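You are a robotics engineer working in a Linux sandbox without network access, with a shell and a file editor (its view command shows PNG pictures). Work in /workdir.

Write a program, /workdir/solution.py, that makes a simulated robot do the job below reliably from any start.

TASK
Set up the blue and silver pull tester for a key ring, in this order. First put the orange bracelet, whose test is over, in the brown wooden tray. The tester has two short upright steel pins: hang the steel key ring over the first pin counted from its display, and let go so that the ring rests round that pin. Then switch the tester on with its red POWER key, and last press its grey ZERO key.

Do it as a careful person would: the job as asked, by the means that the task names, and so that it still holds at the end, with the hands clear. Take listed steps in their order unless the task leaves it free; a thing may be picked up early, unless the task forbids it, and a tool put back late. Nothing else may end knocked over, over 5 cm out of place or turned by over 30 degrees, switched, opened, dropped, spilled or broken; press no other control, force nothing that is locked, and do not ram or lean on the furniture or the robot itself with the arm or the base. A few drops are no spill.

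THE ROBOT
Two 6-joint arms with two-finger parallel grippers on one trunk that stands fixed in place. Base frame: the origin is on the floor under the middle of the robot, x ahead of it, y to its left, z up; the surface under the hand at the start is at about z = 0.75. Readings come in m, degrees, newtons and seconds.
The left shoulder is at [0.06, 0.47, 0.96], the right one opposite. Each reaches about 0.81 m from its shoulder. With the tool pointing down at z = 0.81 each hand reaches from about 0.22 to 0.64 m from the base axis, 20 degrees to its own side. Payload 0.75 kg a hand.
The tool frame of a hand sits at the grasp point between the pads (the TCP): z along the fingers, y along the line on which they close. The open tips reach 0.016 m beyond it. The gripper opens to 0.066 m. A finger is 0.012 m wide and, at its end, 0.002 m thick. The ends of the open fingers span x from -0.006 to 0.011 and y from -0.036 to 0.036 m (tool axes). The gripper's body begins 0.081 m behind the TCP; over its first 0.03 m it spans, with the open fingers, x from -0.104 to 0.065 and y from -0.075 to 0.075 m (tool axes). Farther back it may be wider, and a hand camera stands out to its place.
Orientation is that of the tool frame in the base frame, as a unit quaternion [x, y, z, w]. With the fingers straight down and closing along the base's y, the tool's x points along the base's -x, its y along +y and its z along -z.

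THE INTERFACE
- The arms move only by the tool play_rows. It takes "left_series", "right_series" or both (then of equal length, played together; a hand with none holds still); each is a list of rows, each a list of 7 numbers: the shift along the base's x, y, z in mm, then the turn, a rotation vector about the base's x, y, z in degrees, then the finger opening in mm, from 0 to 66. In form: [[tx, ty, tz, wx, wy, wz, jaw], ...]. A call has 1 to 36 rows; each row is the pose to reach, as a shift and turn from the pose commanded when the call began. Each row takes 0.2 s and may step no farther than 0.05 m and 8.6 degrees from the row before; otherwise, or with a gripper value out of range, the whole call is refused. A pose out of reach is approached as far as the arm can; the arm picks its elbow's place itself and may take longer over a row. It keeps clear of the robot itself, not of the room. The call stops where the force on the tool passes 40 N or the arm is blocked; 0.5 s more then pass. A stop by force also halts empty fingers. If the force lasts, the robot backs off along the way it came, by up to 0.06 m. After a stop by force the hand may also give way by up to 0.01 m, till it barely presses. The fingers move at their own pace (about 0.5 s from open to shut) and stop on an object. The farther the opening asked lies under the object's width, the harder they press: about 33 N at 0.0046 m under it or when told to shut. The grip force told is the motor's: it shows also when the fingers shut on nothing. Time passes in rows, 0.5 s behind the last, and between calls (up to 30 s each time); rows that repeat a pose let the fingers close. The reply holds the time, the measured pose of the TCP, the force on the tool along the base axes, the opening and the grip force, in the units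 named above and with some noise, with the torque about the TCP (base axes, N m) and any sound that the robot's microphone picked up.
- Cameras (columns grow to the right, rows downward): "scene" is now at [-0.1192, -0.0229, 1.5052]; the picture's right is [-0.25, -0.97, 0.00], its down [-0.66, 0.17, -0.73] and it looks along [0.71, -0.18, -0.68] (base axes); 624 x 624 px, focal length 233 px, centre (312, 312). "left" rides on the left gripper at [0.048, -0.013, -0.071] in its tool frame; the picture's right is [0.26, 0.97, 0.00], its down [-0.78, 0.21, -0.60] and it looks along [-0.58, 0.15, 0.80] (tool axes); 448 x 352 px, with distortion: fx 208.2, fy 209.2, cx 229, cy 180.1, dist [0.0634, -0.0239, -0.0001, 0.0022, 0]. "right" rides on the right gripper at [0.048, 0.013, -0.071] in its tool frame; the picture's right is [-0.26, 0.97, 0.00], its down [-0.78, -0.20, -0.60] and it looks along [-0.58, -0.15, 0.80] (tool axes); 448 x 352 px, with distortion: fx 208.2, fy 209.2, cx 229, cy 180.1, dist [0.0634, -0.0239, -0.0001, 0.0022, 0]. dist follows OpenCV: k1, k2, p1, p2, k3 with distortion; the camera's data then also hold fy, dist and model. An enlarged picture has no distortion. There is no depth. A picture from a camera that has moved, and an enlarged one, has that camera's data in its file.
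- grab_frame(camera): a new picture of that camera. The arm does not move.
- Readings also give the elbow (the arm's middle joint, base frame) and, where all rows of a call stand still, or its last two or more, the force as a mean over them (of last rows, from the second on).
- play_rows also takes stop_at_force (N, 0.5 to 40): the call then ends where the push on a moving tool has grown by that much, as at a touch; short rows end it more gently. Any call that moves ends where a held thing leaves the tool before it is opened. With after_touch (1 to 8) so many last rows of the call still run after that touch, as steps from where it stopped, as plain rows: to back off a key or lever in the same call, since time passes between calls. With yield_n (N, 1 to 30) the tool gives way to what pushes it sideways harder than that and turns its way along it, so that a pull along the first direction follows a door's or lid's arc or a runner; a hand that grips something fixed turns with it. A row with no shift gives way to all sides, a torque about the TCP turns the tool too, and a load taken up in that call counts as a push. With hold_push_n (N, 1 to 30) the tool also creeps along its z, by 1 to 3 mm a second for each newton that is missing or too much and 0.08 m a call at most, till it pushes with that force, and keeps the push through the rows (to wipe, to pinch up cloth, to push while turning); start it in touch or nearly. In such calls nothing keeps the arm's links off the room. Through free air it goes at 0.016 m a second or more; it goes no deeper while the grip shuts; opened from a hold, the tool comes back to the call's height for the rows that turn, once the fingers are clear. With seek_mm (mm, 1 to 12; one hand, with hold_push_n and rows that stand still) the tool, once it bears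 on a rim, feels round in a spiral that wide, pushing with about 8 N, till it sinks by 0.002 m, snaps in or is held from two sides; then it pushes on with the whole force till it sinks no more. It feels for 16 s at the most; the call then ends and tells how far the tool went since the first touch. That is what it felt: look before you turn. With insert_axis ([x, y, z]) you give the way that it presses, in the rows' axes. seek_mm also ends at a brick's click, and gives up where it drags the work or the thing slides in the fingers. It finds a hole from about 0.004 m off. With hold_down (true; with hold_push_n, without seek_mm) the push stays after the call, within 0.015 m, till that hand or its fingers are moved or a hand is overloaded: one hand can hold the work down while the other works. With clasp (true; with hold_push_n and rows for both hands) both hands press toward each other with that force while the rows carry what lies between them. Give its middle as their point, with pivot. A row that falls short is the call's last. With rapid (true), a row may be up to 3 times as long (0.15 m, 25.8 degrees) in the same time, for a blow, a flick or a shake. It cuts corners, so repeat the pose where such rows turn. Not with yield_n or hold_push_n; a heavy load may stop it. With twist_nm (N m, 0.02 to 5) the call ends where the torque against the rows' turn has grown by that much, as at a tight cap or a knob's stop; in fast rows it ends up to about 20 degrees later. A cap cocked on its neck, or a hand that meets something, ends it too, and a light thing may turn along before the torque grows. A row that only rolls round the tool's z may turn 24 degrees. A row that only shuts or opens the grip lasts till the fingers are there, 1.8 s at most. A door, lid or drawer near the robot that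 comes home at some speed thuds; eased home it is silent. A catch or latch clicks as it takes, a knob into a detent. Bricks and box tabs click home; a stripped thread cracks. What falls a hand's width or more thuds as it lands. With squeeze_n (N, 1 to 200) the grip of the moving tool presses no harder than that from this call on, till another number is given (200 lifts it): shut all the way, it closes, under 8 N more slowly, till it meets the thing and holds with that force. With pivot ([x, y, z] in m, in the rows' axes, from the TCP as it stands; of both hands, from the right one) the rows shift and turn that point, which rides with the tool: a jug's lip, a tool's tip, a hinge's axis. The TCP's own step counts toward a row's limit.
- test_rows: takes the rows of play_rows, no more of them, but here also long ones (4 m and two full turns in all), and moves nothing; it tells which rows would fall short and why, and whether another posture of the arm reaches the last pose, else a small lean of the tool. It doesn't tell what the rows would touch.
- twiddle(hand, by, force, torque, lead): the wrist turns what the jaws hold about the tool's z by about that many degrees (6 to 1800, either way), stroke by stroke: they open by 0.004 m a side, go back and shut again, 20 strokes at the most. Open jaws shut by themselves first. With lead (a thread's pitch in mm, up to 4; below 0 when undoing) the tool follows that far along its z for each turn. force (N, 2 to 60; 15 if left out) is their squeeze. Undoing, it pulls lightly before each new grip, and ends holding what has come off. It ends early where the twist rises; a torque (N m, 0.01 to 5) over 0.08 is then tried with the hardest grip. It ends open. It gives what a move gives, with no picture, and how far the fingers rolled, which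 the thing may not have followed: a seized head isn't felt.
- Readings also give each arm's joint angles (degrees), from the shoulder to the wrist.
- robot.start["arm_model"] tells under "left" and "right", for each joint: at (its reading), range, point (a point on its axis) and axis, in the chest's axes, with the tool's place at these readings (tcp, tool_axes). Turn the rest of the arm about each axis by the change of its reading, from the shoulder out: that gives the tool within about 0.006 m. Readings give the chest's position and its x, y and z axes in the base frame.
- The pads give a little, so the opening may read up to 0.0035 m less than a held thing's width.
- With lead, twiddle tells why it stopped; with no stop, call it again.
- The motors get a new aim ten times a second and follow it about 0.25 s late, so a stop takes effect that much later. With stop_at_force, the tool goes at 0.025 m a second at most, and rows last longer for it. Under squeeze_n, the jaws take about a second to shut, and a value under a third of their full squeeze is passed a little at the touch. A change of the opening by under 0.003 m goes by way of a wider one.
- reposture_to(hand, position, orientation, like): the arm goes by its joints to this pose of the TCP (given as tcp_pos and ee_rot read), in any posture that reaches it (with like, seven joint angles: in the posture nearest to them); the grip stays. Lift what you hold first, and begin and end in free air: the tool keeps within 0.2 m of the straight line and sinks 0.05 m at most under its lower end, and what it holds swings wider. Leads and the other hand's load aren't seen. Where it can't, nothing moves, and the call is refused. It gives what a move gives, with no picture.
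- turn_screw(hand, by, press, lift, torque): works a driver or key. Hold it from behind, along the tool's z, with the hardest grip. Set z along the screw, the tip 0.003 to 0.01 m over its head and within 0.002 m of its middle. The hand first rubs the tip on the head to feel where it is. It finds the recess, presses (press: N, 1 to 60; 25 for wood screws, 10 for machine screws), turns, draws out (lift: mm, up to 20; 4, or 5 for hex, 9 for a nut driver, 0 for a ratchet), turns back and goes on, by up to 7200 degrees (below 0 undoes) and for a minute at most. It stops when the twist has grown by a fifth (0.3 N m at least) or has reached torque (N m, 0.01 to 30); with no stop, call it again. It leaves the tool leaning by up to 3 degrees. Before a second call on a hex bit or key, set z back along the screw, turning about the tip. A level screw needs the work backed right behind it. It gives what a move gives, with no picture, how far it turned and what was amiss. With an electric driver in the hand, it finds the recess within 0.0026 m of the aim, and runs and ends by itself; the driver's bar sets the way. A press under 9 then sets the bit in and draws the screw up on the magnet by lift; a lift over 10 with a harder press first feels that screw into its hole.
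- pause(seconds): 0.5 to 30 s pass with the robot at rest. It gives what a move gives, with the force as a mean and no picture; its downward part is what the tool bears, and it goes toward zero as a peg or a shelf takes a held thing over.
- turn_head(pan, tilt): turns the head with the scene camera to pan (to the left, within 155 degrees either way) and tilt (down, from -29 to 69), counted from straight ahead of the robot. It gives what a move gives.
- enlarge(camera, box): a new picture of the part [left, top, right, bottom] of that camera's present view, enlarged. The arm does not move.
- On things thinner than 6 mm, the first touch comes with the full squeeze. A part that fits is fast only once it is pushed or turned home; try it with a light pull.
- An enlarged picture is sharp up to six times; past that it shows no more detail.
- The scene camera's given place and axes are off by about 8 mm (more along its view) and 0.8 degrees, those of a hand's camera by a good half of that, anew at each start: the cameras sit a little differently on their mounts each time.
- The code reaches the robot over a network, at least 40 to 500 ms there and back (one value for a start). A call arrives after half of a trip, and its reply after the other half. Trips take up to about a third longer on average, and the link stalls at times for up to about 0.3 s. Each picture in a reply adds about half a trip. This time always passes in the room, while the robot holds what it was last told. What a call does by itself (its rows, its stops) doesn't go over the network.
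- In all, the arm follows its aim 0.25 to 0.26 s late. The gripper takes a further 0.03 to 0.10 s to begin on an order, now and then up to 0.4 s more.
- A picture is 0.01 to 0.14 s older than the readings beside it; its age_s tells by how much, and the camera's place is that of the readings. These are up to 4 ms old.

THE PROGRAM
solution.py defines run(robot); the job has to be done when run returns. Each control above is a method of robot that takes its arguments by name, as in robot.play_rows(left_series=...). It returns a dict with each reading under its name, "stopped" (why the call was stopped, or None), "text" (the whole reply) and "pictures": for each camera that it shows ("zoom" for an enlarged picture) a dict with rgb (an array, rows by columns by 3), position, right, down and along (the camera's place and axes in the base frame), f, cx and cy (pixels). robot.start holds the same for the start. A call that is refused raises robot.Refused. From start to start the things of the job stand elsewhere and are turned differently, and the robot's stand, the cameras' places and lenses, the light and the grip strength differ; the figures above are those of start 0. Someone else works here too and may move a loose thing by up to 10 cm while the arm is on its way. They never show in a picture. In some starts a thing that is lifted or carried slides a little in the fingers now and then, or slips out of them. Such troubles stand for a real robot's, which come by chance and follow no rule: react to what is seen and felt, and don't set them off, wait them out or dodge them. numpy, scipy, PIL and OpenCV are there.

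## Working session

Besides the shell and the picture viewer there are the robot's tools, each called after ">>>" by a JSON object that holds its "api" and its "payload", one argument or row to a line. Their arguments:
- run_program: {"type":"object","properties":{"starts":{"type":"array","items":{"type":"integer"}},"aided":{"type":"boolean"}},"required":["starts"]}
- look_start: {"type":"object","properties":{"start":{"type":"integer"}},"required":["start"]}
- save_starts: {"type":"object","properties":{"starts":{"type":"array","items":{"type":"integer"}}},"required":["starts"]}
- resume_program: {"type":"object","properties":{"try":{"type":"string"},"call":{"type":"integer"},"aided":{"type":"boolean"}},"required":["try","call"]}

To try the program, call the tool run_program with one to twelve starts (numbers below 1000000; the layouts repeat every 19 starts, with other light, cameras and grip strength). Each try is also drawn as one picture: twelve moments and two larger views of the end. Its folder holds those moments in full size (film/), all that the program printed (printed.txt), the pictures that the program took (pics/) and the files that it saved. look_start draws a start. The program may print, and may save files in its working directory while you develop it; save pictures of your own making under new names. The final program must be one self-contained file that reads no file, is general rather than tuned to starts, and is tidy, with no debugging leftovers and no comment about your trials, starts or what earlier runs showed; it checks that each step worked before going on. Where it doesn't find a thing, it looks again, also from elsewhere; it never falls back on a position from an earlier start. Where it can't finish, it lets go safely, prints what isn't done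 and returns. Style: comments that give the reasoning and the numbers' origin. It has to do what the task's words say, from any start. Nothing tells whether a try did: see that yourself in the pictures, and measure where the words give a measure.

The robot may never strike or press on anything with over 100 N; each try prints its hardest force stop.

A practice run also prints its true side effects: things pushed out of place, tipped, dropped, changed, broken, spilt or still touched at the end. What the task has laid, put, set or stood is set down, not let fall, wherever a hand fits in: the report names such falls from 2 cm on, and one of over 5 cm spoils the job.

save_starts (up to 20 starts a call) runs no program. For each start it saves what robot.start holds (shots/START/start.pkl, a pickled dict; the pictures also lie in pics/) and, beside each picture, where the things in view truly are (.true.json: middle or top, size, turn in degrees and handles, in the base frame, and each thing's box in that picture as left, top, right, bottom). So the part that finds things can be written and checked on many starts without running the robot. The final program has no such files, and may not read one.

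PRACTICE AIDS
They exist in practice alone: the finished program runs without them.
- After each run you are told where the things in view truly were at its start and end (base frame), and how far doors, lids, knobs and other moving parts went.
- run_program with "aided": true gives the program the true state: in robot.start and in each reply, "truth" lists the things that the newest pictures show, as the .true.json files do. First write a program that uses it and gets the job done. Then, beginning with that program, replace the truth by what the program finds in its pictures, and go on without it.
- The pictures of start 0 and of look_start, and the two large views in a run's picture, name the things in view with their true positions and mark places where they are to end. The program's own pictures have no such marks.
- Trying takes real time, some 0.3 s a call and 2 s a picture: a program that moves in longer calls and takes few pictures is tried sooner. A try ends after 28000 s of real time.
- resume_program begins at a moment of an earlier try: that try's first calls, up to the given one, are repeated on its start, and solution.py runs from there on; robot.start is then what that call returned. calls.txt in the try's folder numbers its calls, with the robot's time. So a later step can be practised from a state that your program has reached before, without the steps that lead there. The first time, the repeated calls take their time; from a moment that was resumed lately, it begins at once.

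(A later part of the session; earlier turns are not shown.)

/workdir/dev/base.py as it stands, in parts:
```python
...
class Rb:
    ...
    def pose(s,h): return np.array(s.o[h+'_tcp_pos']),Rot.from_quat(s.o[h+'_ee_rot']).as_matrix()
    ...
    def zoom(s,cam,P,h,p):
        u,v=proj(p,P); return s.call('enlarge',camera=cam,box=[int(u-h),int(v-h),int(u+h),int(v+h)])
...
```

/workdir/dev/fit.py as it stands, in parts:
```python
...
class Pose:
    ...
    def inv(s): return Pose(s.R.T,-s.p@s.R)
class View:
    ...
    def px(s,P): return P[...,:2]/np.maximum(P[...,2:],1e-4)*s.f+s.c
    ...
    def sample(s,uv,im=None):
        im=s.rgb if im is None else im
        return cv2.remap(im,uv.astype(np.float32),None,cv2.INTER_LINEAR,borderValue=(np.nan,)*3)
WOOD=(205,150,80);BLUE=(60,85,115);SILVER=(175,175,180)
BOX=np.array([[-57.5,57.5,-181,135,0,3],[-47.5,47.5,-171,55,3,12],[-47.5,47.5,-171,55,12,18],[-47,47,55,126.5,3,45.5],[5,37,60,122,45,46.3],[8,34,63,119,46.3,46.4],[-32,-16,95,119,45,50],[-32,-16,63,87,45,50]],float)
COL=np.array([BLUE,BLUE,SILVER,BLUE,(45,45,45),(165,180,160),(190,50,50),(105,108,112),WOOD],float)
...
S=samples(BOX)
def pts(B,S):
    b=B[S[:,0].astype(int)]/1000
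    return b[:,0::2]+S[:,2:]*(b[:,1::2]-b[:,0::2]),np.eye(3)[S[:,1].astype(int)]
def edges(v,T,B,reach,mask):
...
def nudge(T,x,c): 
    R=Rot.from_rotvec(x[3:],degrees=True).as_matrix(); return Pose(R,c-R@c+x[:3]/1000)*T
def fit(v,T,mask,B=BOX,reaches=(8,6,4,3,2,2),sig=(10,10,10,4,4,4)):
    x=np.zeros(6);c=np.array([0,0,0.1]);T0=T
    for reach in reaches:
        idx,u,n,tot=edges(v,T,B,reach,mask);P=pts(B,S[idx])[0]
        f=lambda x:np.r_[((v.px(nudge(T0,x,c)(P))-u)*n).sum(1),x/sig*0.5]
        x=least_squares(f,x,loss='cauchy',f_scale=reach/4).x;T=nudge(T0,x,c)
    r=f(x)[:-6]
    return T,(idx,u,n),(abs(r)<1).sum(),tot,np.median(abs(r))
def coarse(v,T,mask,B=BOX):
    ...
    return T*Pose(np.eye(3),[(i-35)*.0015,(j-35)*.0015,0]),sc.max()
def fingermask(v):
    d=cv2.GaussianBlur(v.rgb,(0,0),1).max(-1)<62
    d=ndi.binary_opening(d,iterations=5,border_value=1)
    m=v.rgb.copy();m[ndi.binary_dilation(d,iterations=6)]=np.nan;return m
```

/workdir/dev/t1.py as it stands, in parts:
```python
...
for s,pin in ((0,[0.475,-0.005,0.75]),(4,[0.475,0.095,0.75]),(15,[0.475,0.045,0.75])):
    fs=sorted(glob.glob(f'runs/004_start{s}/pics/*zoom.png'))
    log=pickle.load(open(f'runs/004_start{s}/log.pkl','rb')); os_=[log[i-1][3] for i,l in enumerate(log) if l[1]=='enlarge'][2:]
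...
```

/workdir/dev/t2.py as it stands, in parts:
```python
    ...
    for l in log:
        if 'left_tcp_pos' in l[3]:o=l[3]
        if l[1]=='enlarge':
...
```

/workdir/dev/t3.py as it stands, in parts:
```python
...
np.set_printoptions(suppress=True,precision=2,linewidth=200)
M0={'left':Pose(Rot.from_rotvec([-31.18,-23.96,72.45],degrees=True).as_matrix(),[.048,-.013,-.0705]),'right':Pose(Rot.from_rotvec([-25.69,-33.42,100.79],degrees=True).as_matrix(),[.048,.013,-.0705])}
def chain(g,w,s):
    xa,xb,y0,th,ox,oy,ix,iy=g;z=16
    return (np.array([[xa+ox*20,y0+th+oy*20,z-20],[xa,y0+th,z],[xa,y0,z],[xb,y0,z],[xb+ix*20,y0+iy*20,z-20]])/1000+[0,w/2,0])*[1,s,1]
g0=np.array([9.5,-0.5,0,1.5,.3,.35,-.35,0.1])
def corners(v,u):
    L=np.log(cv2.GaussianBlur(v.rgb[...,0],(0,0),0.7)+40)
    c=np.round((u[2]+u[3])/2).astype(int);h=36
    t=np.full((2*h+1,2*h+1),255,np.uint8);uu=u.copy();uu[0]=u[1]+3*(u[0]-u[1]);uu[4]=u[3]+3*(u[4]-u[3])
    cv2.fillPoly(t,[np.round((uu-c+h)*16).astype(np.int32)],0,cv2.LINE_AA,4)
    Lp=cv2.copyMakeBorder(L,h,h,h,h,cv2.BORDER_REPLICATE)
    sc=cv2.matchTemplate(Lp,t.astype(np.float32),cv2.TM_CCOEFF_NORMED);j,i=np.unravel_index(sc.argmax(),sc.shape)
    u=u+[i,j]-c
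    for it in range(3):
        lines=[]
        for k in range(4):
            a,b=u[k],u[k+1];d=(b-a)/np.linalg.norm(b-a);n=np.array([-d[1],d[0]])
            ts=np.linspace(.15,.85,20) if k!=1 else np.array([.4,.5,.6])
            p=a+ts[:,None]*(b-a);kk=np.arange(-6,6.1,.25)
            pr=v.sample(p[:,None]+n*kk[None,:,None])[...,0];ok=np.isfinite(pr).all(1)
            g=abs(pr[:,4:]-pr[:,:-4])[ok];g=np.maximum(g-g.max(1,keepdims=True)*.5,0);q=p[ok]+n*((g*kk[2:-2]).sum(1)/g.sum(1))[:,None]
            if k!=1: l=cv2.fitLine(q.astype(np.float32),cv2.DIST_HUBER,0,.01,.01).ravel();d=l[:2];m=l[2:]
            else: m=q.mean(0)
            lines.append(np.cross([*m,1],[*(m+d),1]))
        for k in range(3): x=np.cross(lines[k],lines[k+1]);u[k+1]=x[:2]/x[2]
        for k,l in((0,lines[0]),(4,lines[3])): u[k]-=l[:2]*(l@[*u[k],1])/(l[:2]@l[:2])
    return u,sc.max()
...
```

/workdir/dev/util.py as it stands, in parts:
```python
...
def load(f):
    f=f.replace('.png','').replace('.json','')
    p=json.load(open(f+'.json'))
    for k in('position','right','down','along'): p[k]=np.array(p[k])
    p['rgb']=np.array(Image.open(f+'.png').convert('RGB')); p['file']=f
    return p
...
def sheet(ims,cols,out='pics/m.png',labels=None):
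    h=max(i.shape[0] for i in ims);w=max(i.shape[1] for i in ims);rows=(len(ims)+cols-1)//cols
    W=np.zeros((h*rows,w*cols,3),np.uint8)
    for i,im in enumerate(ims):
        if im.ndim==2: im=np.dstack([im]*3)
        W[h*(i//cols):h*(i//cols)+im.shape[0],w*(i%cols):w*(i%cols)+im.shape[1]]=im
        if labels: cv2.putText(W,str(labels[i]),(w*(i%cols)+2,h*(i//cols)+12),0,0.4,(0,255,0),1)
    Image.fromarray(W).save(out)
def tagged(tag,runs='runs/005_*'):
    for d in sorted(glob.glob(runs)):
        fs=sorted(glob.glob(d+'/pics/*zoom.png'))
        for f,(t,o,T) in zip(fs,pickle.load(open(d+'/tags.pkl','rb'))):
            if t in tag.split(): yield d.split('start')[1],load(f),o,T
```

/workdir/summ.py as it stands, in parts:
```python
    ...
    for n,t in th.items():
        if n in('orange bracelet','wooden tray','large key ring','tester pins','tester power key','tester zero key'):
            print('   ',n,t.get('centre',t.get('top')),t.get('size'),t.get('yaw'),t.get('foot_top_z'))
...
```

```bash
cd /workdir; python3 - <<'E'
s=open('dev/fit.py').read()
s=s[:s.index('def fingermask')]
s=s.replace("[-47.5,47.5,-171,55,3,12],[-47.5,47.5,-171,55,12,18]","[-47.5,47.5,-171,55,3,17.9],[-47.5,47.5,-171,55,17.9,18]")
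s+='''
M0={'left':Pose(Rot.from_rotvec([-31.18,-23.96,72.45],degrees=True).as_matrix(),[.048,-.013,-.0705]),'right':Pose(Rot.from_rotvec([-25.69,-33.42,100.79],degrees=True).as_matrix(),[.048,.013,-.0705])}
FINGER=np.array([[18,80,-26],[18,20,-26],[9.5,1.5,16],[9.5,0,16],[-.5,0,16],[-21.5,5.4,-44],[-21.5,5.4,-70],[-21.5,80,-70]])/1000
def fingers(v,M,w):
    m=np.zeros(v.rgb.shape[:2],np.uint8)
    for s in(1,-1): cv2.fillPoly(m,[np.round(v.px(M.inv()((FINGER+[0,w/2,0])*[1,s,1]))*16).astype(np.int32)],255,cv2.LINE_AA,4)
    return m
def calib(v,M,w,h=16):
    L=np.log(cv2.GaussianBlur(v.rgb[...,0],(0,0),0.7)+40);tips=np.array([[.0045,s*w/2,.016] for s in(1,-1)]);pad=100;Lp=np.pad(L,pad,'edge')
    for reach in(30,3):
        t=np.pad(255-fingers(v,M,w),pad,'edge').astype(np.float32);us=[]
        for u in v.px(M.inv()(tips)):
            i,j=np.round(u).astype(int)+pad
            sc=cv2.matchTemplate(Lp[j-h-reach:j+h+reach+1,i-h-reach:i+h+reach+1],t[j-h:j+h+1,i-h:i+h+1],cv2.TM_CCOEFF_NORMED)
            us.append(u+np.array(cv2.minMaxLoc(sc)[3])-reach)
        M=Pose(M.R,least_squares(lambda p:(v.px((tips-p)@M.R)-us).ravel(),M.p).x)
    return M
def fingermask(v,w=0.066):
    M=calib(v,M0['left'],w)
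    m=v.rgb.copy();m[ndi.binary_dilation(fingers(v,M,w)>0,iterations=3)]=np.nan;return m
'''
open('dev/fit.py','w').write(s)
E
cat > dev/t4.py <<'E'
import sys; sys.path.insert(0,'dev')
from util import *; from fit import *
np.set_printoptions(suppress=True,precision=1,linewidth=200)
V=[]
def add(v,pin,hand):
    m=fingermask(v) if hand else v.rgb;W=Pose(np.eye(3),pin)
    T,sc=coarse(v,v.pose.inv()*W,m);T,ob,n,tot,med=fit(v,T,m);V.append([v,m,T,W,hand])
for s,pin in ((0,[0.475,-0.005,0.75]),(4,[0.475,0.095,0.75]),(15,[0.475,0.045,0.75])):
    fs=sorted(glob.glob(f'runs/004_start{s}/pics/*zoom.png'))
    for i in (2,3,4,5,6,7,9,12,14): add(View(load(fs[i])),pin,True)
for tag in('ht','tester'):
    for s,p,o,T in tagged(tag): add(View(p),np.array(T['tester pins']['top'])+[0,.015,-.018],tag=='ht')
names='bx by0 by1 bz sx sy0 cx cy0 cy1 cz lx0 lx1 ly lz bw kx ky'.split()
g0=np.array([57.5,-181,135,3,47.5,-171,47,55,126.5,45.5,8,34,28,46.3,3,8,12])
def boxes(g):
    bx,by0,by1,bz,sx,sy0,cx,cy0,cy1,cz,lx0,lx1,ly,lz,bw,kx,ky=g
    return np.array([[-bx,bx,by0,by1,0,bz],[-sx,sx,sy0,cy0,bz,17.9],[-sx,sx,sy0,cy0,17.9,18],[-cx,cx,cy0,cy1,bz,cz],[lx0-bw,lx1+bw,91-ly-bw,91+ly+bw,lz-.8,lz],[lx0,lx1,91-ly,91+ly,lz,lz+.1],[-24-kx,-24+kx,107-ky,107+ky,46,50],[-24-kx,-24+kx,75-ky,75+ky,46,50]])
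g=g0.copy();c=np.array([0,0,.1])
for it in range(5):
    B=boxes(g);H=np.eye(len(g))*.05;b=(g0-g)*.05;tot=[]
    for e in V:
        v,m,T,W,hand=e
        T,(idx,u,n),k,t,med=fit(v,T,m,B,(3,2) if it<3 else (2,),sig=(50,50,50,9,9,9));e[2]=T;tot.append((k,t,med))
        f=lambda x:((v.px(nudge(T,x[:6],c)(pts(boxes(x[6:]),S[idx])[0]))-u)*n).sum(1)
        x=np.r_[np.zeros(6),g];r=f(x);J=np.array([(f(x+d*.01)-r)/.01 for d in np.eye(len(x))]).T;w=1/(1+(r/.7)**2)
        A=J.T@(J*w[:,None]);a=-J.T@(r*w);K=A[6:,:6]@np.linalg.inv(A[:6,:6]+1e-6*np.eye(6))
        H+=A[6:,6:]-K@A[:6,6:];b+=a[6:]-K@a[:6]
    g+=np.linalg.solve(H,b);print(dict(zip(names,g.round(1).tolist())),np.mean(tot,0).round(2).tolist())
ims=[]
for v,m,T,W,hand in V:
    if not hand:
        E=W*T.inv();print((E.p-v.pose.p)@v.pose.R*1000,Rot.from_matrix(E.R@v.pose.R.T).as_rotvec(degrees=True))
for i in (5,14,29,27,31,44):
    v,m,T,W,hand=V[i];idx=edges(v,T,B,2,m)[0]
    im=cv2.resize(np.where(np.isnan(m),v.rgb*.7+[60,0,60],m).astype(np.uint8),None,fx=1.3,fy=1.3,interpolation=cv2.INTER_CUBIC)
    a=np.linspace(0,6.28,16);circ=np.concatenate([np.c_[np.cos(a)*6,np.sin(a)*6+y,a*0+z]/1000 for y in(0,-26) for z in(18,44)])
    for u in v.px(T(np.r_[pts(B,S[idx])[0],circ])): cv2.circle(im,tuple(int(round(a)) for a in u*1.3+.15),0,(0,255,0),-1)
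    ims.append(im)
sheet(ims,3)
E
python3 dev/t4.py
```

```text
{'bx': 58.9, 'by0': -185.2, 'by1': 135.1, 'bz': 3.5, 'sx': 49.1, 'sy0': -175.2, 'cx': 48.0, 'cy0': 54.4, 'cy1': 126.3, 'cz': 44.7, 'lx0': 8.6, 'lx1': 34.5, 'ly': 28.2, 'lz': 46.4, 'bw': 3.1, 'kx': 8.3, 'ky': 11.9} [653.65, 824.04, 0.24]
{'bx': 59.9, 'by0': -187.5, 'by1': 135.2, 'bz': 3.6, 'sx': 50.0, 'sy0': -177.4, 'cx': 49.0, 'cy0': 54.1, 'cy1': 126.6, 'cz': 44.1, 'lx0': 9.0, 'lx1': 34.9, 'ly': 28.3, 'lz': 46.6, 'bw': 3.2, 'kx': 8.4, 'ky': 11.9} [727.02, 826.55, 0.2]
{'bx': 60.4, 'by0': -188.5, 'by1': 135.3, 'bz': 3.6, 'sx': 50.5, 'sy0': -178.4, 'cx': 49.5, 'cy0': 54.0, 'cy1': 126.7, 'cz': 43.9, 'lx0': 9.1, 'lx1': 35.2, 'ly': 28.3, 'lz': 46.6, 'bw': 3.2, 'kx': 8.5, 'ky': 12.0} [762.84, 827.33, 0.16]
{'bx': 60.7, 'by0': -189.2, 'by1': 135.3, 'bz': 3.6, 'sx': 50.7, 'sy0': -178.9, 'cx': 49.9, 'cy0': 53.9, 'cy1': 126.8, 'cz': 43.8, 'lx0': 9.1, 'lx1': 35.3, 'ly': 28.3, 'lz': 46.6, 'bw': 3.2, 'kx': 8.5, 'ky': 12.0} [767.94, 825.96, 0.16]
{'bx': 60.8, 'by0': -189.5, 'by1': 135.4, 'bz': 3.6, 'sx': 50.8, 'sy0': -179.3, 'cx': 50.1, 'cy0': 53.9, 'cy1': 126.9, 'cz': 43.6, 'lx0': 9.1, 'lx1': 35.4, 'ly': 28.4, 'lz': 46.6, 'bw': 3.2, 'kx': 8.5, 'ky': 12.0} [771.27, 826.63, 0.15]
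[  4.3   0.1 -17.2] [-0.1  1.  -0. ]
[ -3.8  -2.4 -26.2] [0.4 0.1 0.7]
[  7.3   0.6 -20.8] [-0.2  0.7  0.3]
[-2.8 -5.7 -4.4] [ 0.4 -0.2  0.7]
[  4.4  11.9 -14.6] [-0.9  0.3  0.6]
[  5.2  -2.4 -23.9] [ 1.2 -0.7 -0.2]
```

View /workdir/pics/m.png

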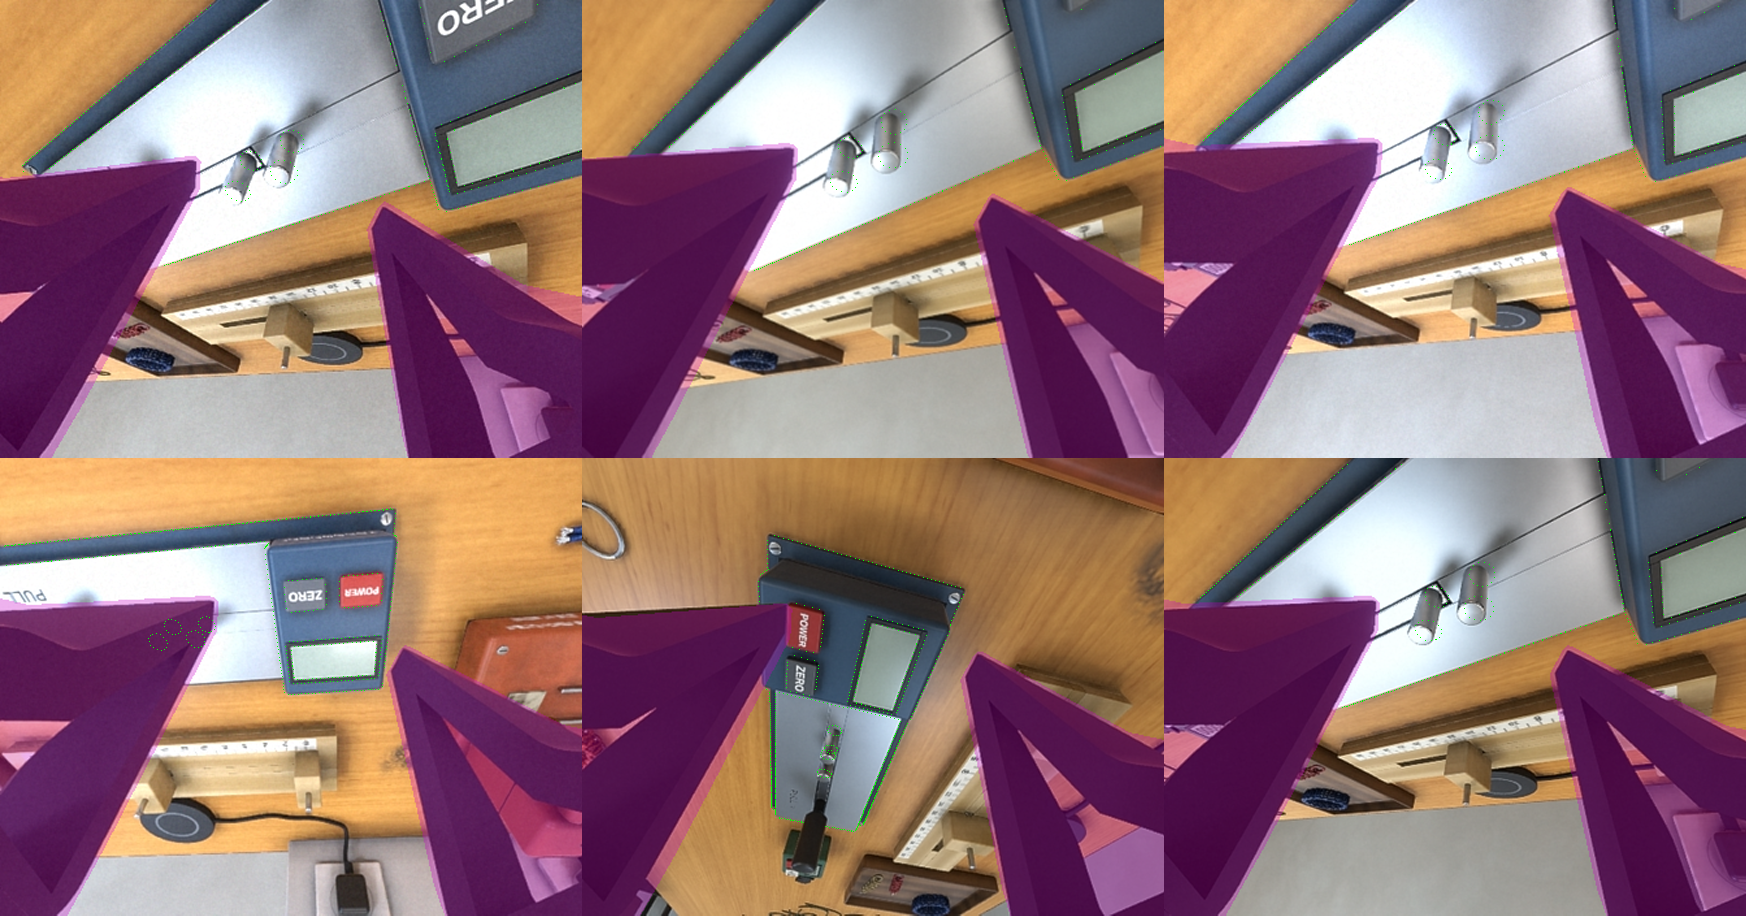

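```bash
cd /workdir; python3 - <<'E'
s=open('dev/t4.py').read()
s=s.replace("[57.5,-181,135,3,47.5,-171,47,55,126.5,45.5,8,34,28,46.3,3,8,12]","[60,-185,135,3.6,50,-175,49.3,55,126.5,44,9,35,28,46.3,3,8,12]")
s=s.replace("H=np.eye(len(g))*.05;b=(g0-g)*.05","wp=np.r_[[1e6]*3,[.05]*14];H=np.diag(wp);b=(g0-g)*wp").replace("range(5)","range(4)").replace(";print(dict",";it==3 and print(dict")
s=s[:s.index("for i in (5,14")]+'''
for i in (4,5,8,14,29,44,45,47):
    v,m,T,W,hand=V[i];c=v.px(T(np.array([0,-.013,.031])));k=5
    im=cv2.warpAffine(v.rgb.astype(np.uint8),np.array([[k,0,200-k*c[0]],[0,k,200-k*c[1]]]),(400,400),flags=cv2.INTER_CUBIC)
    a=np.linspace(0,6.28,24);circ=np.concatenate([np.c_[np.cos(a)*6,np.sin(a)*6+y,a*0+z]/1000 for y in(0,-26) for z in(18,44)])
    for u in v.px(T(circ)): cv2.circle(im,tuple(int(round(a)) for a in (u-c)*k+200),1,(0,255,0),-1)
    ims.append(im)
sheet(ims,4)
'''
open('dev/t4.py','w').write(s)
s=open('dev/fit.py').read()
i=s.index('BOX=');j=s.index('\n',i)
s=s[:i]+"BOX=np.array([[-60,60,-185,135,0,3.6],[-50,50,-175,55,3,17.9],[-50,50,-175,55,17.9,18],[-49.3,49.3,55,126.5,3,44],[6,38,60,122,45.5,46.3],[9,35,63,119,46.3,46.4],[-32,-16,95,119,46,50],[-32,-16,63,87,46,50]],float)"+s[j:]
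open('dev/fit.py','w').write(s)
E
python3 dev/t4.py
```

```text
{'bx': 60.0, 'by0': -185.0, 'by1': 135.0, 'bz': 3.7, 'sx': 50.2, 'sy0': -175.0, 'cx': 50.0, 'cy0': 54.5, 'cy1': 126.6, 'cz': 42.8, 'lx0': 9.0, 'lx1': 35.0, 'ly': 28.0, 'lz': 46.2, 'bw': 3.2, 'kx': 8.3, 'ky': 11.7} [793.22, 842.27, 0.15]
[ 2.4  4.4 -2.7] [-0.1  0.7  0. ]
[ -5.2   1.  -11.6] [ 0.5 -0.2  0.8]
[ 5.7  4.2 -6.2] [-0.1  0.4  0.3]
[-4.3 -1.8  9.8] [ 0.5 -0.5  0.7]
[ 3.3 15.7 -0.9] [-0.8  0.1  0.6]
[  1.5   2.6 -10.1] [ 1.2 -1.  -0.2]
```

View /workdir/pics/m.png

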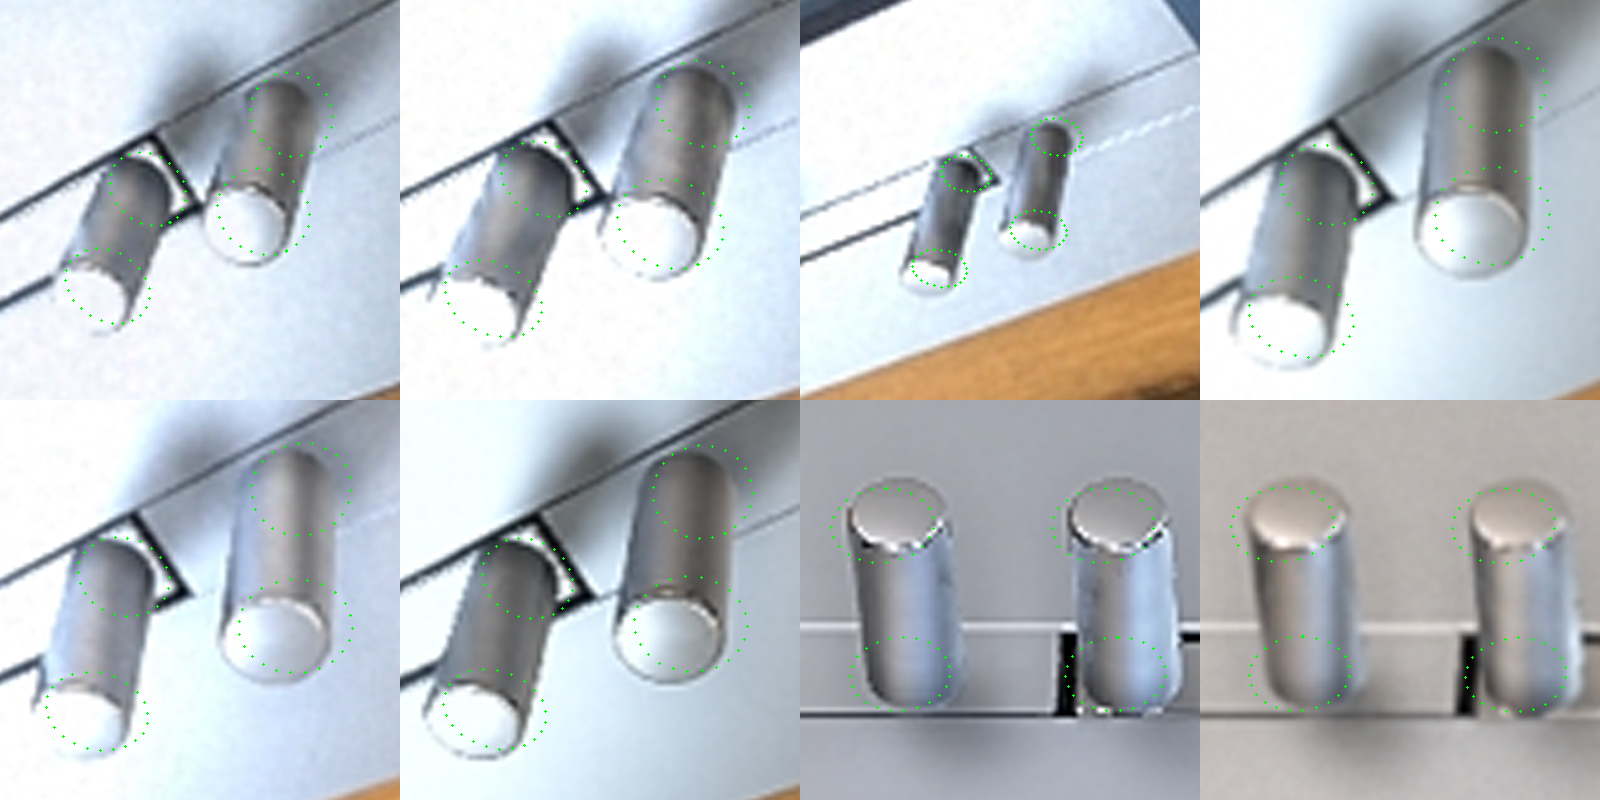

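```bash
cd /workdir; python3 - <<'E'
s=open('dev/fit.py').read()
i=s.index('BOX=');j=s.index('\n',i)
s=s[:i]+"BOX=np.array([[-60,60,-183,137,0,3.7],[-50,50,-173,56.5,3,17.9],[-50,50,-173,56.5,17.9,18],[-50,50,56.5,128.6,3,43],[6,38,62,124,45.5,46.2],[9,35,65,121,46.2,46.3],[-32,-16,97,121,46,50],[-32,-16,65,89,46,50]],float)"+s[j:]
open('dev/fit.py','w').write(s)
import sys; sys.path.insert(0,'dev')
from util import *; from fit import *
np.set_printoptions(suppress=True,precision=1,linewidth=200)
ims=[];ims2=[]
for (s,p,o,T),(_,pz,_,_) in zip(tagged('hr'),tagged('hrz')):
    v=View(p);m=fingermask(v);W=Pose(np.eye(3),np.array(T['tester pins']['top'])+[0,.013,-.018])
    Tt,sc=coarse(v,v.pose.inv()*W,m);Tt,ob,n,tot,med=fit(v,Tt,m)
    E=W*Tt.inv()*v.pose.inv();P=np.array(o['left_tcp_pos'])
    print(s,P*1000,'%.2f'%sc,n,tot,(E(P)-P)*1000,Rot.from_matrix(E.R).as_rotvec(degrees=True))
    ims2.append(cv2.resize(p['rgb'],(300,236),interpolation=cv2.INTER_AREA))
    a=pz['rgb'].astype(float);g=(a[...,2]+5)/(a[...,0]+5)*(a[...,1]>90);l,k=ndi.label(g>0.85)
    c=ndi.center_of_mass(l==1+np.argmax(np.bincount(l.ravel())[1:]))
    ims.append(cv2.warpAffine(pz['rgb'],np.array([[1.8,0,150-1.8*c[1]],[0,1.8,118-1.8*c[0]]]),(300,236),flags=cv2.INTER_CUBIC))
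sheet(ims2[0::3]+ims2[2::3]+ims[2::3],6)
E
```

```text
1 [254.7 125.7 829.9] 0.36 741 935 [ -4.6 -13.4   8.4] [-2.8 -0.3  0.7]
1 [256.  123.2 808.6] 0.34 755 920 [ -4.5 -13.2   5. ] [-2.7 -1.1  0.7]
1 [255.8 123.5 787.8] 0.30 718 921 [ -6.7 -14.6   9.3] [-2.5 -0.2  0.9]
13 [358.9 208.5 825.2] 0.81 621 749 [-1.1  1.6  4.2] [ 0.7  1.2 -1.5]
13 [361.4 205.9 808. ] 0.79 590 714 [-2.4  2.5  6.2] [ 0.6  1.8 -1.8]
13 [361.6 205.6 787.4] 0.76 557 677 [-2.8  1.5  3.8] [ 0.7  1.2 -1.7]
17 [221.1  36.8 820.6] 0.17 301 862 [-57.2 174.7  45.8] [ 0.7 -0.1 -5.5]
17 [222.8  30.6 811.6] 0.10 288 530 [-242.   -25.3  -50.6] [  2.8 -11.    9.3]
17 [222.7  30.3 809.7] 0.10 74 465 [-81.9  59.  -66. ] [-0.6 -9.9  1.8]
2 [264.   50.8 818.9] 0.18 558 891 [320.  116.8 457.8] [-2.9 77.2 -7.5]
2 [266.1  46.2 807.8] 0.13 62 656 [-87.4  62.1 302.2] [24.9 27.1 34.1]
2 [264.6  47.1 788.2] 0.11 312 494 [21.2 -0.3 43.1] [ 2.1  7.9 -6.8]
6 [224.3  79.1 826. ] 0.56 742 976 [ 9.5 -5.2 -2.2] [-0.4  0.7  3.3]
6 [225.9  74.9 809.7] 0.49 743 957 [ 8.5 -7.4 -2.4] [-0.3  0.6  3.6]
6 [225.7  74.9 804.5] 0.49 742 956 [ 9.9 -5.4 -4. ] [-0.4  0.3  3.3]
8 [333.5 252.9 830.7] 0.74 602 688 [ 0.9 -4.3  5.5] [-1.4  0.2  0.9]
8 [334.8 251.5 806.8] 0.73 585 670 [ 0.9 -3.6  4.9] [-1.3  0.   1. ]
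8 [334.7 251.9 787.2] 0.68 550 619 [ 0.5 -3.   5.8] [-1.4  0.2  0.9]
```

View /workdir/pics/m.png

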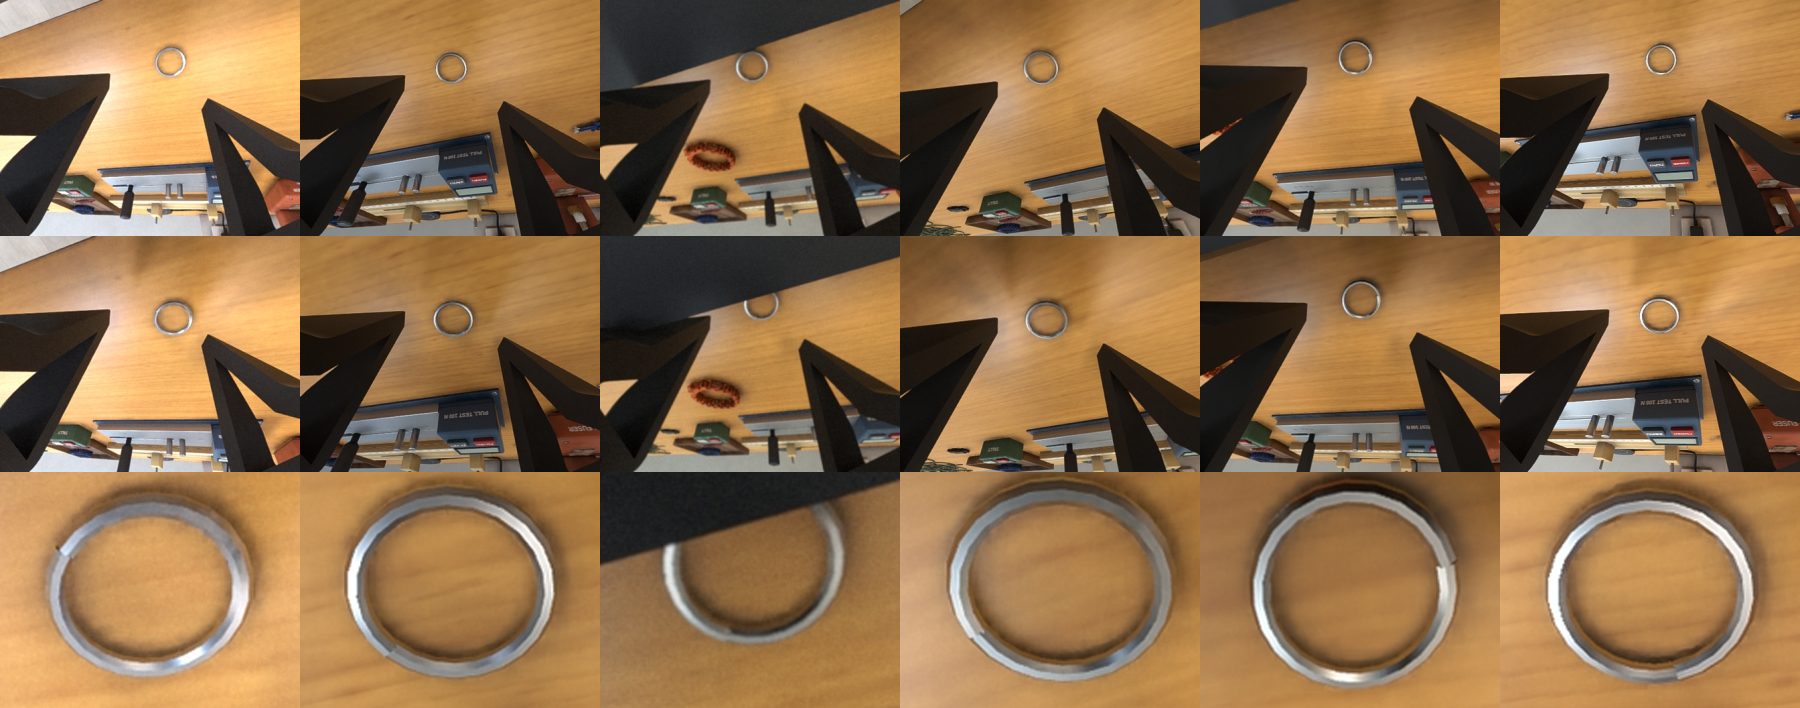

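```bash
cd /workdir; cat > dev/t5.py <<'E'
import sys; sys.path.insert(0,'dev')
from util import *; from fit import *; from kin import *
np.set_printoptions(suppress=True,precision=1,linewidth=200)
for s,pin in ((0,[0.475,-0.007,0.75]),(4,[0.475,0.093,0.75]),(15,[0.475,0.043,0.75])):
    fs=sorted(glob.glob(f'runs/004_start{s}/pics/*zoom.png'));K=Kin(pickle.load(open(f'shots/{s}/start.pkl','rb')),'left')
    log=pickle.load(open(f'runs/004_start{s}/log.pkl','rb')); os_=[log[i-1][3] for i,l in enumerate(log) if l[1]=='enlarge'][2:]
    W=Pose(np.eye(3),pin);D=[]
    M=Pose(M0['left'].R,np.median([calib(View(load(f)),M0['left'],.066).p for f in fs[2:]],0))
    for f,o in zip(fs[2:],os_):
        v=View(load(f));m=fingermask(v);T0=v.pose.inv()*W
        T,sc=coarse(v,T0,m);T,ob,n,tot,med=fit(v,T,m,sig=(30,30,30,8,8,8))
        true=W*T.inv()*M.inv();read=v.pose*M0['left'].inv()
        q=K.ik(read.p,read.R,np.array(o['left_joint angles'])[K.use]);qt=K.ik(true.p,true.R,q)
        w=Rot.from_matrix(true.R@read.R.T).as_rotvec(degrees=True)
        print(s,n,tot,'%.2f'%med,'dp',(true.p-read.p)*1000,'rot',w,'q',q.round(0),'dq',qt-q)
E
python3 dev/t5.py
```

```text
0 669 706 0.18 dp [1.8 3.5 4.7] rot [-0.7  4.2  1.2] q [45. 25. 85.  1. 61. -1.] dq [-1.8  1.1 -2.8  3.7  4.4 -1.6]
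0 677 696 0.17 dp [2.  5.2 3.4] rot [-0.7  3.6  1.2] q [52. 37. 69. -8. 68. 54.] dq [-1.7  0.5 -1.8  3.6  2.9 -1.8]
0 1063 1132 0.12 dp [0.6 3.4 5.6] rot [-1.1  3.4  0.6] q [ 35.  35.  72.   9.  69. -58.] dq [-1.4  1.  -2.6  2.8  4.1 -0.9]
0 611 630 0.20 dp [1.2 3.6 4.5] rot [-1.1  3.7  0.9] q [44. 43. 65.  1. 73. -2.] dq [-1.6  0.9 -2.5  3.3  3.6 -1.5]
0 637 648 0.20 dp [3.4 5.3 2.5] rot [-0.7  3.8  0.5] q [49. 48. 53. -0. 60.  4.] dq [-1.7  1.3 -3.2  3.9  4.1 -1.8]
0 739 773 0.17 dp [2.5 5.  2.7] rot [-0.6  3.6  0.6] q [49. 55. 46.  0. 65.  4.] dq [-1.5  1.3 -3.3  3.4  4.  -1.4]
0 890 927 0.16 dp [2.4 4.7 2.6] rot [-0.5  3.7  0.4] q [49. 55. 42.  0. 70.  4.] dq [-1.5  1.8 -4.2  3.4  4.5 -1.3]
0 679 768 0.16 dp [0.5 4.3 5.5] rot [-0.4  4.   1.8] q [51. 25. 95. -0. 52.  6.] dq [-1.8  0.2 -1.6  4.   3.7 -1.9]
0 542 675 0.19 dp [0.9 5.  4.4] rot [-0.4  3.7  2.1] q [52. 30. 98. -0. 41.  7.] dq [-1.7 -0.1 -1.1  4.3  3.3 -2.2]
0 682 772 0.19 dp [0.2 4.1 5. ] rot [-0.4  3.9  1.9] q [52. 25. 96. -0. 52.  7.] dq [-1.7  0.2 -1.6  4.   3.6 -1.7]
0 484 525 0.13 dp [0.5 5.1 4.8] rot [-0.6  3.7  1.9] q [54. 25. 94. -6. 53. 37.] dq [-1.8 -0.1 -1.1  4.1  2.9 -2.1]
0 669 747 0.16 dp [0.3 4.3 5.6] rot [-0.2  4.   1.9] q [52. 25. 94. -0. 52.  7.] dq [-1.7  0.2 -1.7  3.8  3.9 -1.6]
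0 797 875 0.17 dp [0.6 2.4 6.8] rot [-0.5  4.1  1.5] q [51. 34. 76.  2. 78.  6.] dq [-1.7  0.8 -2.5  3.4  3.9 -1.1]
0 580 660 0.15 dp [2.  6.4 4. ] rot [-0.1  3.8  2.2] q [ 52.  19. 108.  -4.  30.  11.] dq [-1.8 -0.2 -1.3  5.3  3.8 -3.1]
4 715 745 0.13 dp [ 0.5 -2.6  2.8] rot [ 1.8 -0.1 -2.5] q [ 35.  14. 102.   3.  54. -12.] dq [ 0.8  0.6 -1.7 -1.6  2.  -0.9]
4 731 772 0.20 dp [ 1.5 -1.8  2.9] rot [ 0.8 -0.4 -2.7] q [44. 23. 92. -8. 58. 48.] dq [ 0.3  0.1 -0.8 -0.6  0.7 -2.3]
4 1091 1158 0.13 dp [-0.8 -1.4  1.7] rot [ 2.2 -0.4 -2.6] q [ 24.  25.  88.  11.  64. -70.] dq [ 1.1  0.3 -1.1 -2.5  1.4 -0.3]
4 558 597 0.16 dp [ 0.4 -1.9  1.8] rot [ 1.4 -0.3 -2.6] q [ 35.  30.  87.   1.  62. -10.] dq [ 0.7  0.4 -1.1 -1.5  1.3 -1.2]
4 619 654 0.14 dp [-0.9 -3.7  0.5] rot [ 2.1 -1.  -2.7] q [41. 33. 81.  3. 47. -6.] dq [ 0.9  0.6 -1.4 -2.2  1.5 -0.8]
4 590 618 0.12 dp [-0.8 -2.9  0.7] rot [ 1.9 -0.9 -2.6] q [41. 38. 78.  2. 49. -5.] dq [ 0.8  0.5 -1.2 -1.9  1.3 -1. ]
4 637 665 0.15 dp [-0.4 -2.9  0.3] rot [ 1.9 -0.8 -2.6] q [41. 38. 76.  2. 54. -5.] dq [ 0.8  0.7 -1.5 -1.9  1.5 -1.1]
4 653 718 0.14 dp [-1.2 -3.8  4.5] rot [ 1.8  0.  -2.4] q [ 42.  14. 113.   2.  45.  -4.] dq [ 1.   0.4 -1.8 -1.5  2.6 -0.5]
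4 643 766 0.20 dp [-3.5 -1.9  4.9] rot [ 1.4  0.3 -2.7] q [ 43.  20. 116.   2.  33.  -4.] dq [ 0.8 -0.4 -0.8 -0.9  2.4 -1.3]
4 659 726 0.12 dp [-1.4 -4.   4.9] rot [ 1.8  0.1 -2.3] q [ 43.  13. 113.   2.  45.  -4.] dq [ 1.1  0.4 -1.9 -1.5  2.8 -0.3]
4 513 548 0.20 dp [-0.4 -3.4  4.6] rot [ 1.   0.1 -2.6] q [ 45.  13. 113.  -5.  45.  28.] dq [ 0.6  0.1 -1.3 -0.4  1.9 -2. ]
4 657 721 0.14 dp [-1.4 -3.7  5. ] rot [ 1.8  0.1 -2.4] q [ 42.  13. 113.   1.  45.  -4.] dq [ 1.   0.3 -1.8 -1.4  2.8 -0.6]
4 800 882 0.17 dp [ 0.7 -3.3  3.4] rot [ 1.5  0.1 -2.1] q [43. 21. 98.  0. 68. -3.] dq [ 0.9  0.8 -1.9 -1.2  2.2 -0.7]
4 720 811 0.24 dp [-2.  -3.6  4.5] rot [ 1.7  0.1 -2.7] q [ 42.   8. 125.   5.  24.  -8.] dq [ 0.7 -0.1 -1.5 -1.2  2.8 -1.2]
15 640 667 0.16 dp [-2.1 -6.   3.6] rot [ 0.1 -0.5  0. ] q [40. 19. 94.  2. 57. -6.] dq [ 1.  -0.  -0.7 -0.7  0.4  1.3]
15 785 822 0.23 dp [-1.7 -5.7  2.7] rot [-0.9 -0.7 -0.2] q [48. 29. 82. -8. 62. 51.] dq [ 0.6 -0.3  0.1 -0.  -0.9  0.5]
15 1087 1153 0.12 dp [-2.2 -3.2  2.1] rot [ 0.6 -1.1  0. ] q [ 29.  30.  81.  11.  66. -65.] dq [ 0.9 -0.7  0.6 -1.1 -0.8  1.2]
15 535 548 0.19 dp [-2.1 -5.4  1.7] rot [-0.  -0.8 -0.1] q [39. 36. 77.  1. 67. -6.] dq [ 0.8 -0.2  0.  -0.5 -0.5  0.9]
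15 729 787 0.16 dp [-3.1 -5.9  2.5] rot [-0.2 -0.8 -0.1] q [45. 40. 69.  1. 52. -0.] dq [ 0.8 -0.2 -0.1 -0.8 -0.5  1. ]
15 750 784 0.15 dp [-3.3 -5.6  2.1] rot [-0.3 -1.1 -0.2] q [45. 46. 64.  1. 56. -0.] dq [ 0.9 -0.5  0.6 -1.  -1.2  1.1]
15 806 837 0.17 dp [-3.2 -5.6  1.9] rot [-0.1 -1.1 -0.1] q [45. 46. 61.  1. 61. -0.] dq [ 0.9 -0.3  0.4 -1.  -0.9  1.1]
15 653 733 0.12 dp [-3.8 -6.7  5.2] rot [-0.2 -0.2  0.2] q [ 47.  19. 104.   1.  48.   2.] dq [ 1.1 -0.3 -0.7 -0.3  0.7  1.5]
15 515 651 0.19 dp [-6.6 -6.7  6.7] rot [-0.2  0.1  0.3] q [ 47.  25. 108.   1.  37.   1.] dq [ 1.3 -0.8 -0.3 -0.1  1.   1.7]
15 668 736 0.12 dp [-3.8 -6.9  5.5] rot [-0.1 -0.3  0.3] q [ 47.  19. 106.   1.  48.   1.] dq [ 1.1 -0.3 -0.8 -0.5  0.8  1.7]
15 486 533 0.19 dp [-3.2 -6.   5.1] rot [-1.1  0.1 -0.1] q [ 49.  19. 105.  -6.  49.  33.] dq [ 0.5 -0.5 -0.3  0.9  0.  -0. ]
15 631 693 0.13 dp [-4.  -6.9  5.5] rot [-0.2 -0.2  0.2] q [ 47.  19. 105.   1.  48.   2.] dq [ 1.1 -0.3 -0.7 -0.3  0.8  1.5]
15 669 737 0.14 dp [-3.  -6.8  3.2] rot [-0.  -0.5  0.4] q [47. 27. 89.  1. 72.  1.] dq [ 1.   0.1 -0.8 -0.1  0.4  1.4]
15 603 715 0.18 dp [-4.5 -4.6  7.5] rot [-0.9  0.4 -0.5] q [ 47.  13. 117.   0.  26.   2.] dq [ 0.4 -1.  -0.2  1.9  0.9 -1.4]
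```

```bash
cd /workdir; cat > dev/t6.py <<'E'
import sys; sys.path.insert(0,'dev')
from util import *; from fit import *
np.set_printoptions(suppress=True,precision=2,linewidth=200)
cams={}
for s,p,o,T in tagged('tester'):
    v=View(p);W=Pose(np.eye(3),np.array(T['tester pins']['top'])+[0,.013,-.018])
    Tt,sc=coarse(v,v.pose.inv()*W,v.rgb);Tt=fit(v,Tt,v.rgb,sig=(30,30,30,2,2,2))[0];cams[s]=Tt*W.inv()
def ortho(v,C,c,h,res,z,yaw=0):
    a=np.arange(h,-h,-res);G=np.stack([*np.meshgrid(a,a,indexing='ij'),np.zeros((len(a),)*2)],-1)@Rot.from_euler('z',yaw,degrees=True).as_matrix().T+[c[0],c[1],z]
    return np.nan_to_num(v.sample(v.px(C(G))))
if __name__=='__main__':
    ims=[];ims2=[];ims3=[];ims4=[]
    for s,p,o,T in tagged('tray'):
        a=ortho(View(p),cams[s],T['wooden tray']['top'],.13,.001,.754);im=a.astype(np.uint8);im[10::20,10::20]=255;ims.append(im)
        print(s,'floor',np.median(a[60:140,60:120].reshape(-1,3),0),'desk',np.median(a[100:240,240:].reshape(-1,3),0),end=' ')
        b=cv2.GaussianBlur(a,(0,0),1)+5;ims3.append(np.clip(np.dstack([np.log(b[...,0]/b[...,1])*250,np.log(b[...,1]/b[...,2])*250,b[...,1]]),0,255).astype(np.uint8))
    for s,p,o,T in tagged('brac'):
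        a=ortho(View(p),cams[s],T['orange bracelet']['centre'],.065,.0005,.759,T['orange bracelet']['yaw']);im=a.astype(np.uint8);im[10::20,10::20]=255;ims2.append(im)
        b=cv2.GaussianBlur(a,(0,0),1)+5;ims4.append(np.clip(np.log(b[...,0]/b[...,1])*250,0,255).astype(np.uint8))
    sheet(ims+ims3+ims2+ims4,6)
E
python3 dev/t6.py
```

```text
1 floor [123.75  98.5   82.97] desk [203.69 156.39 101.21] 13 floor [104.06  79.27  62.46] desk [175.04 126.97  74.85] 17 floor [133.56 101.47  78.77] desk [222.12 161.82  94.43] 2 floor [115.09  89.56  67.09] desk [191.11 142.09  80.07] 6 floor [123.67  94.98  71.28] desk [207.99 152.65  85.76] 8 floor [128.92  97.76  75.8 ] desk [213.89 155.76  92.03] 
```

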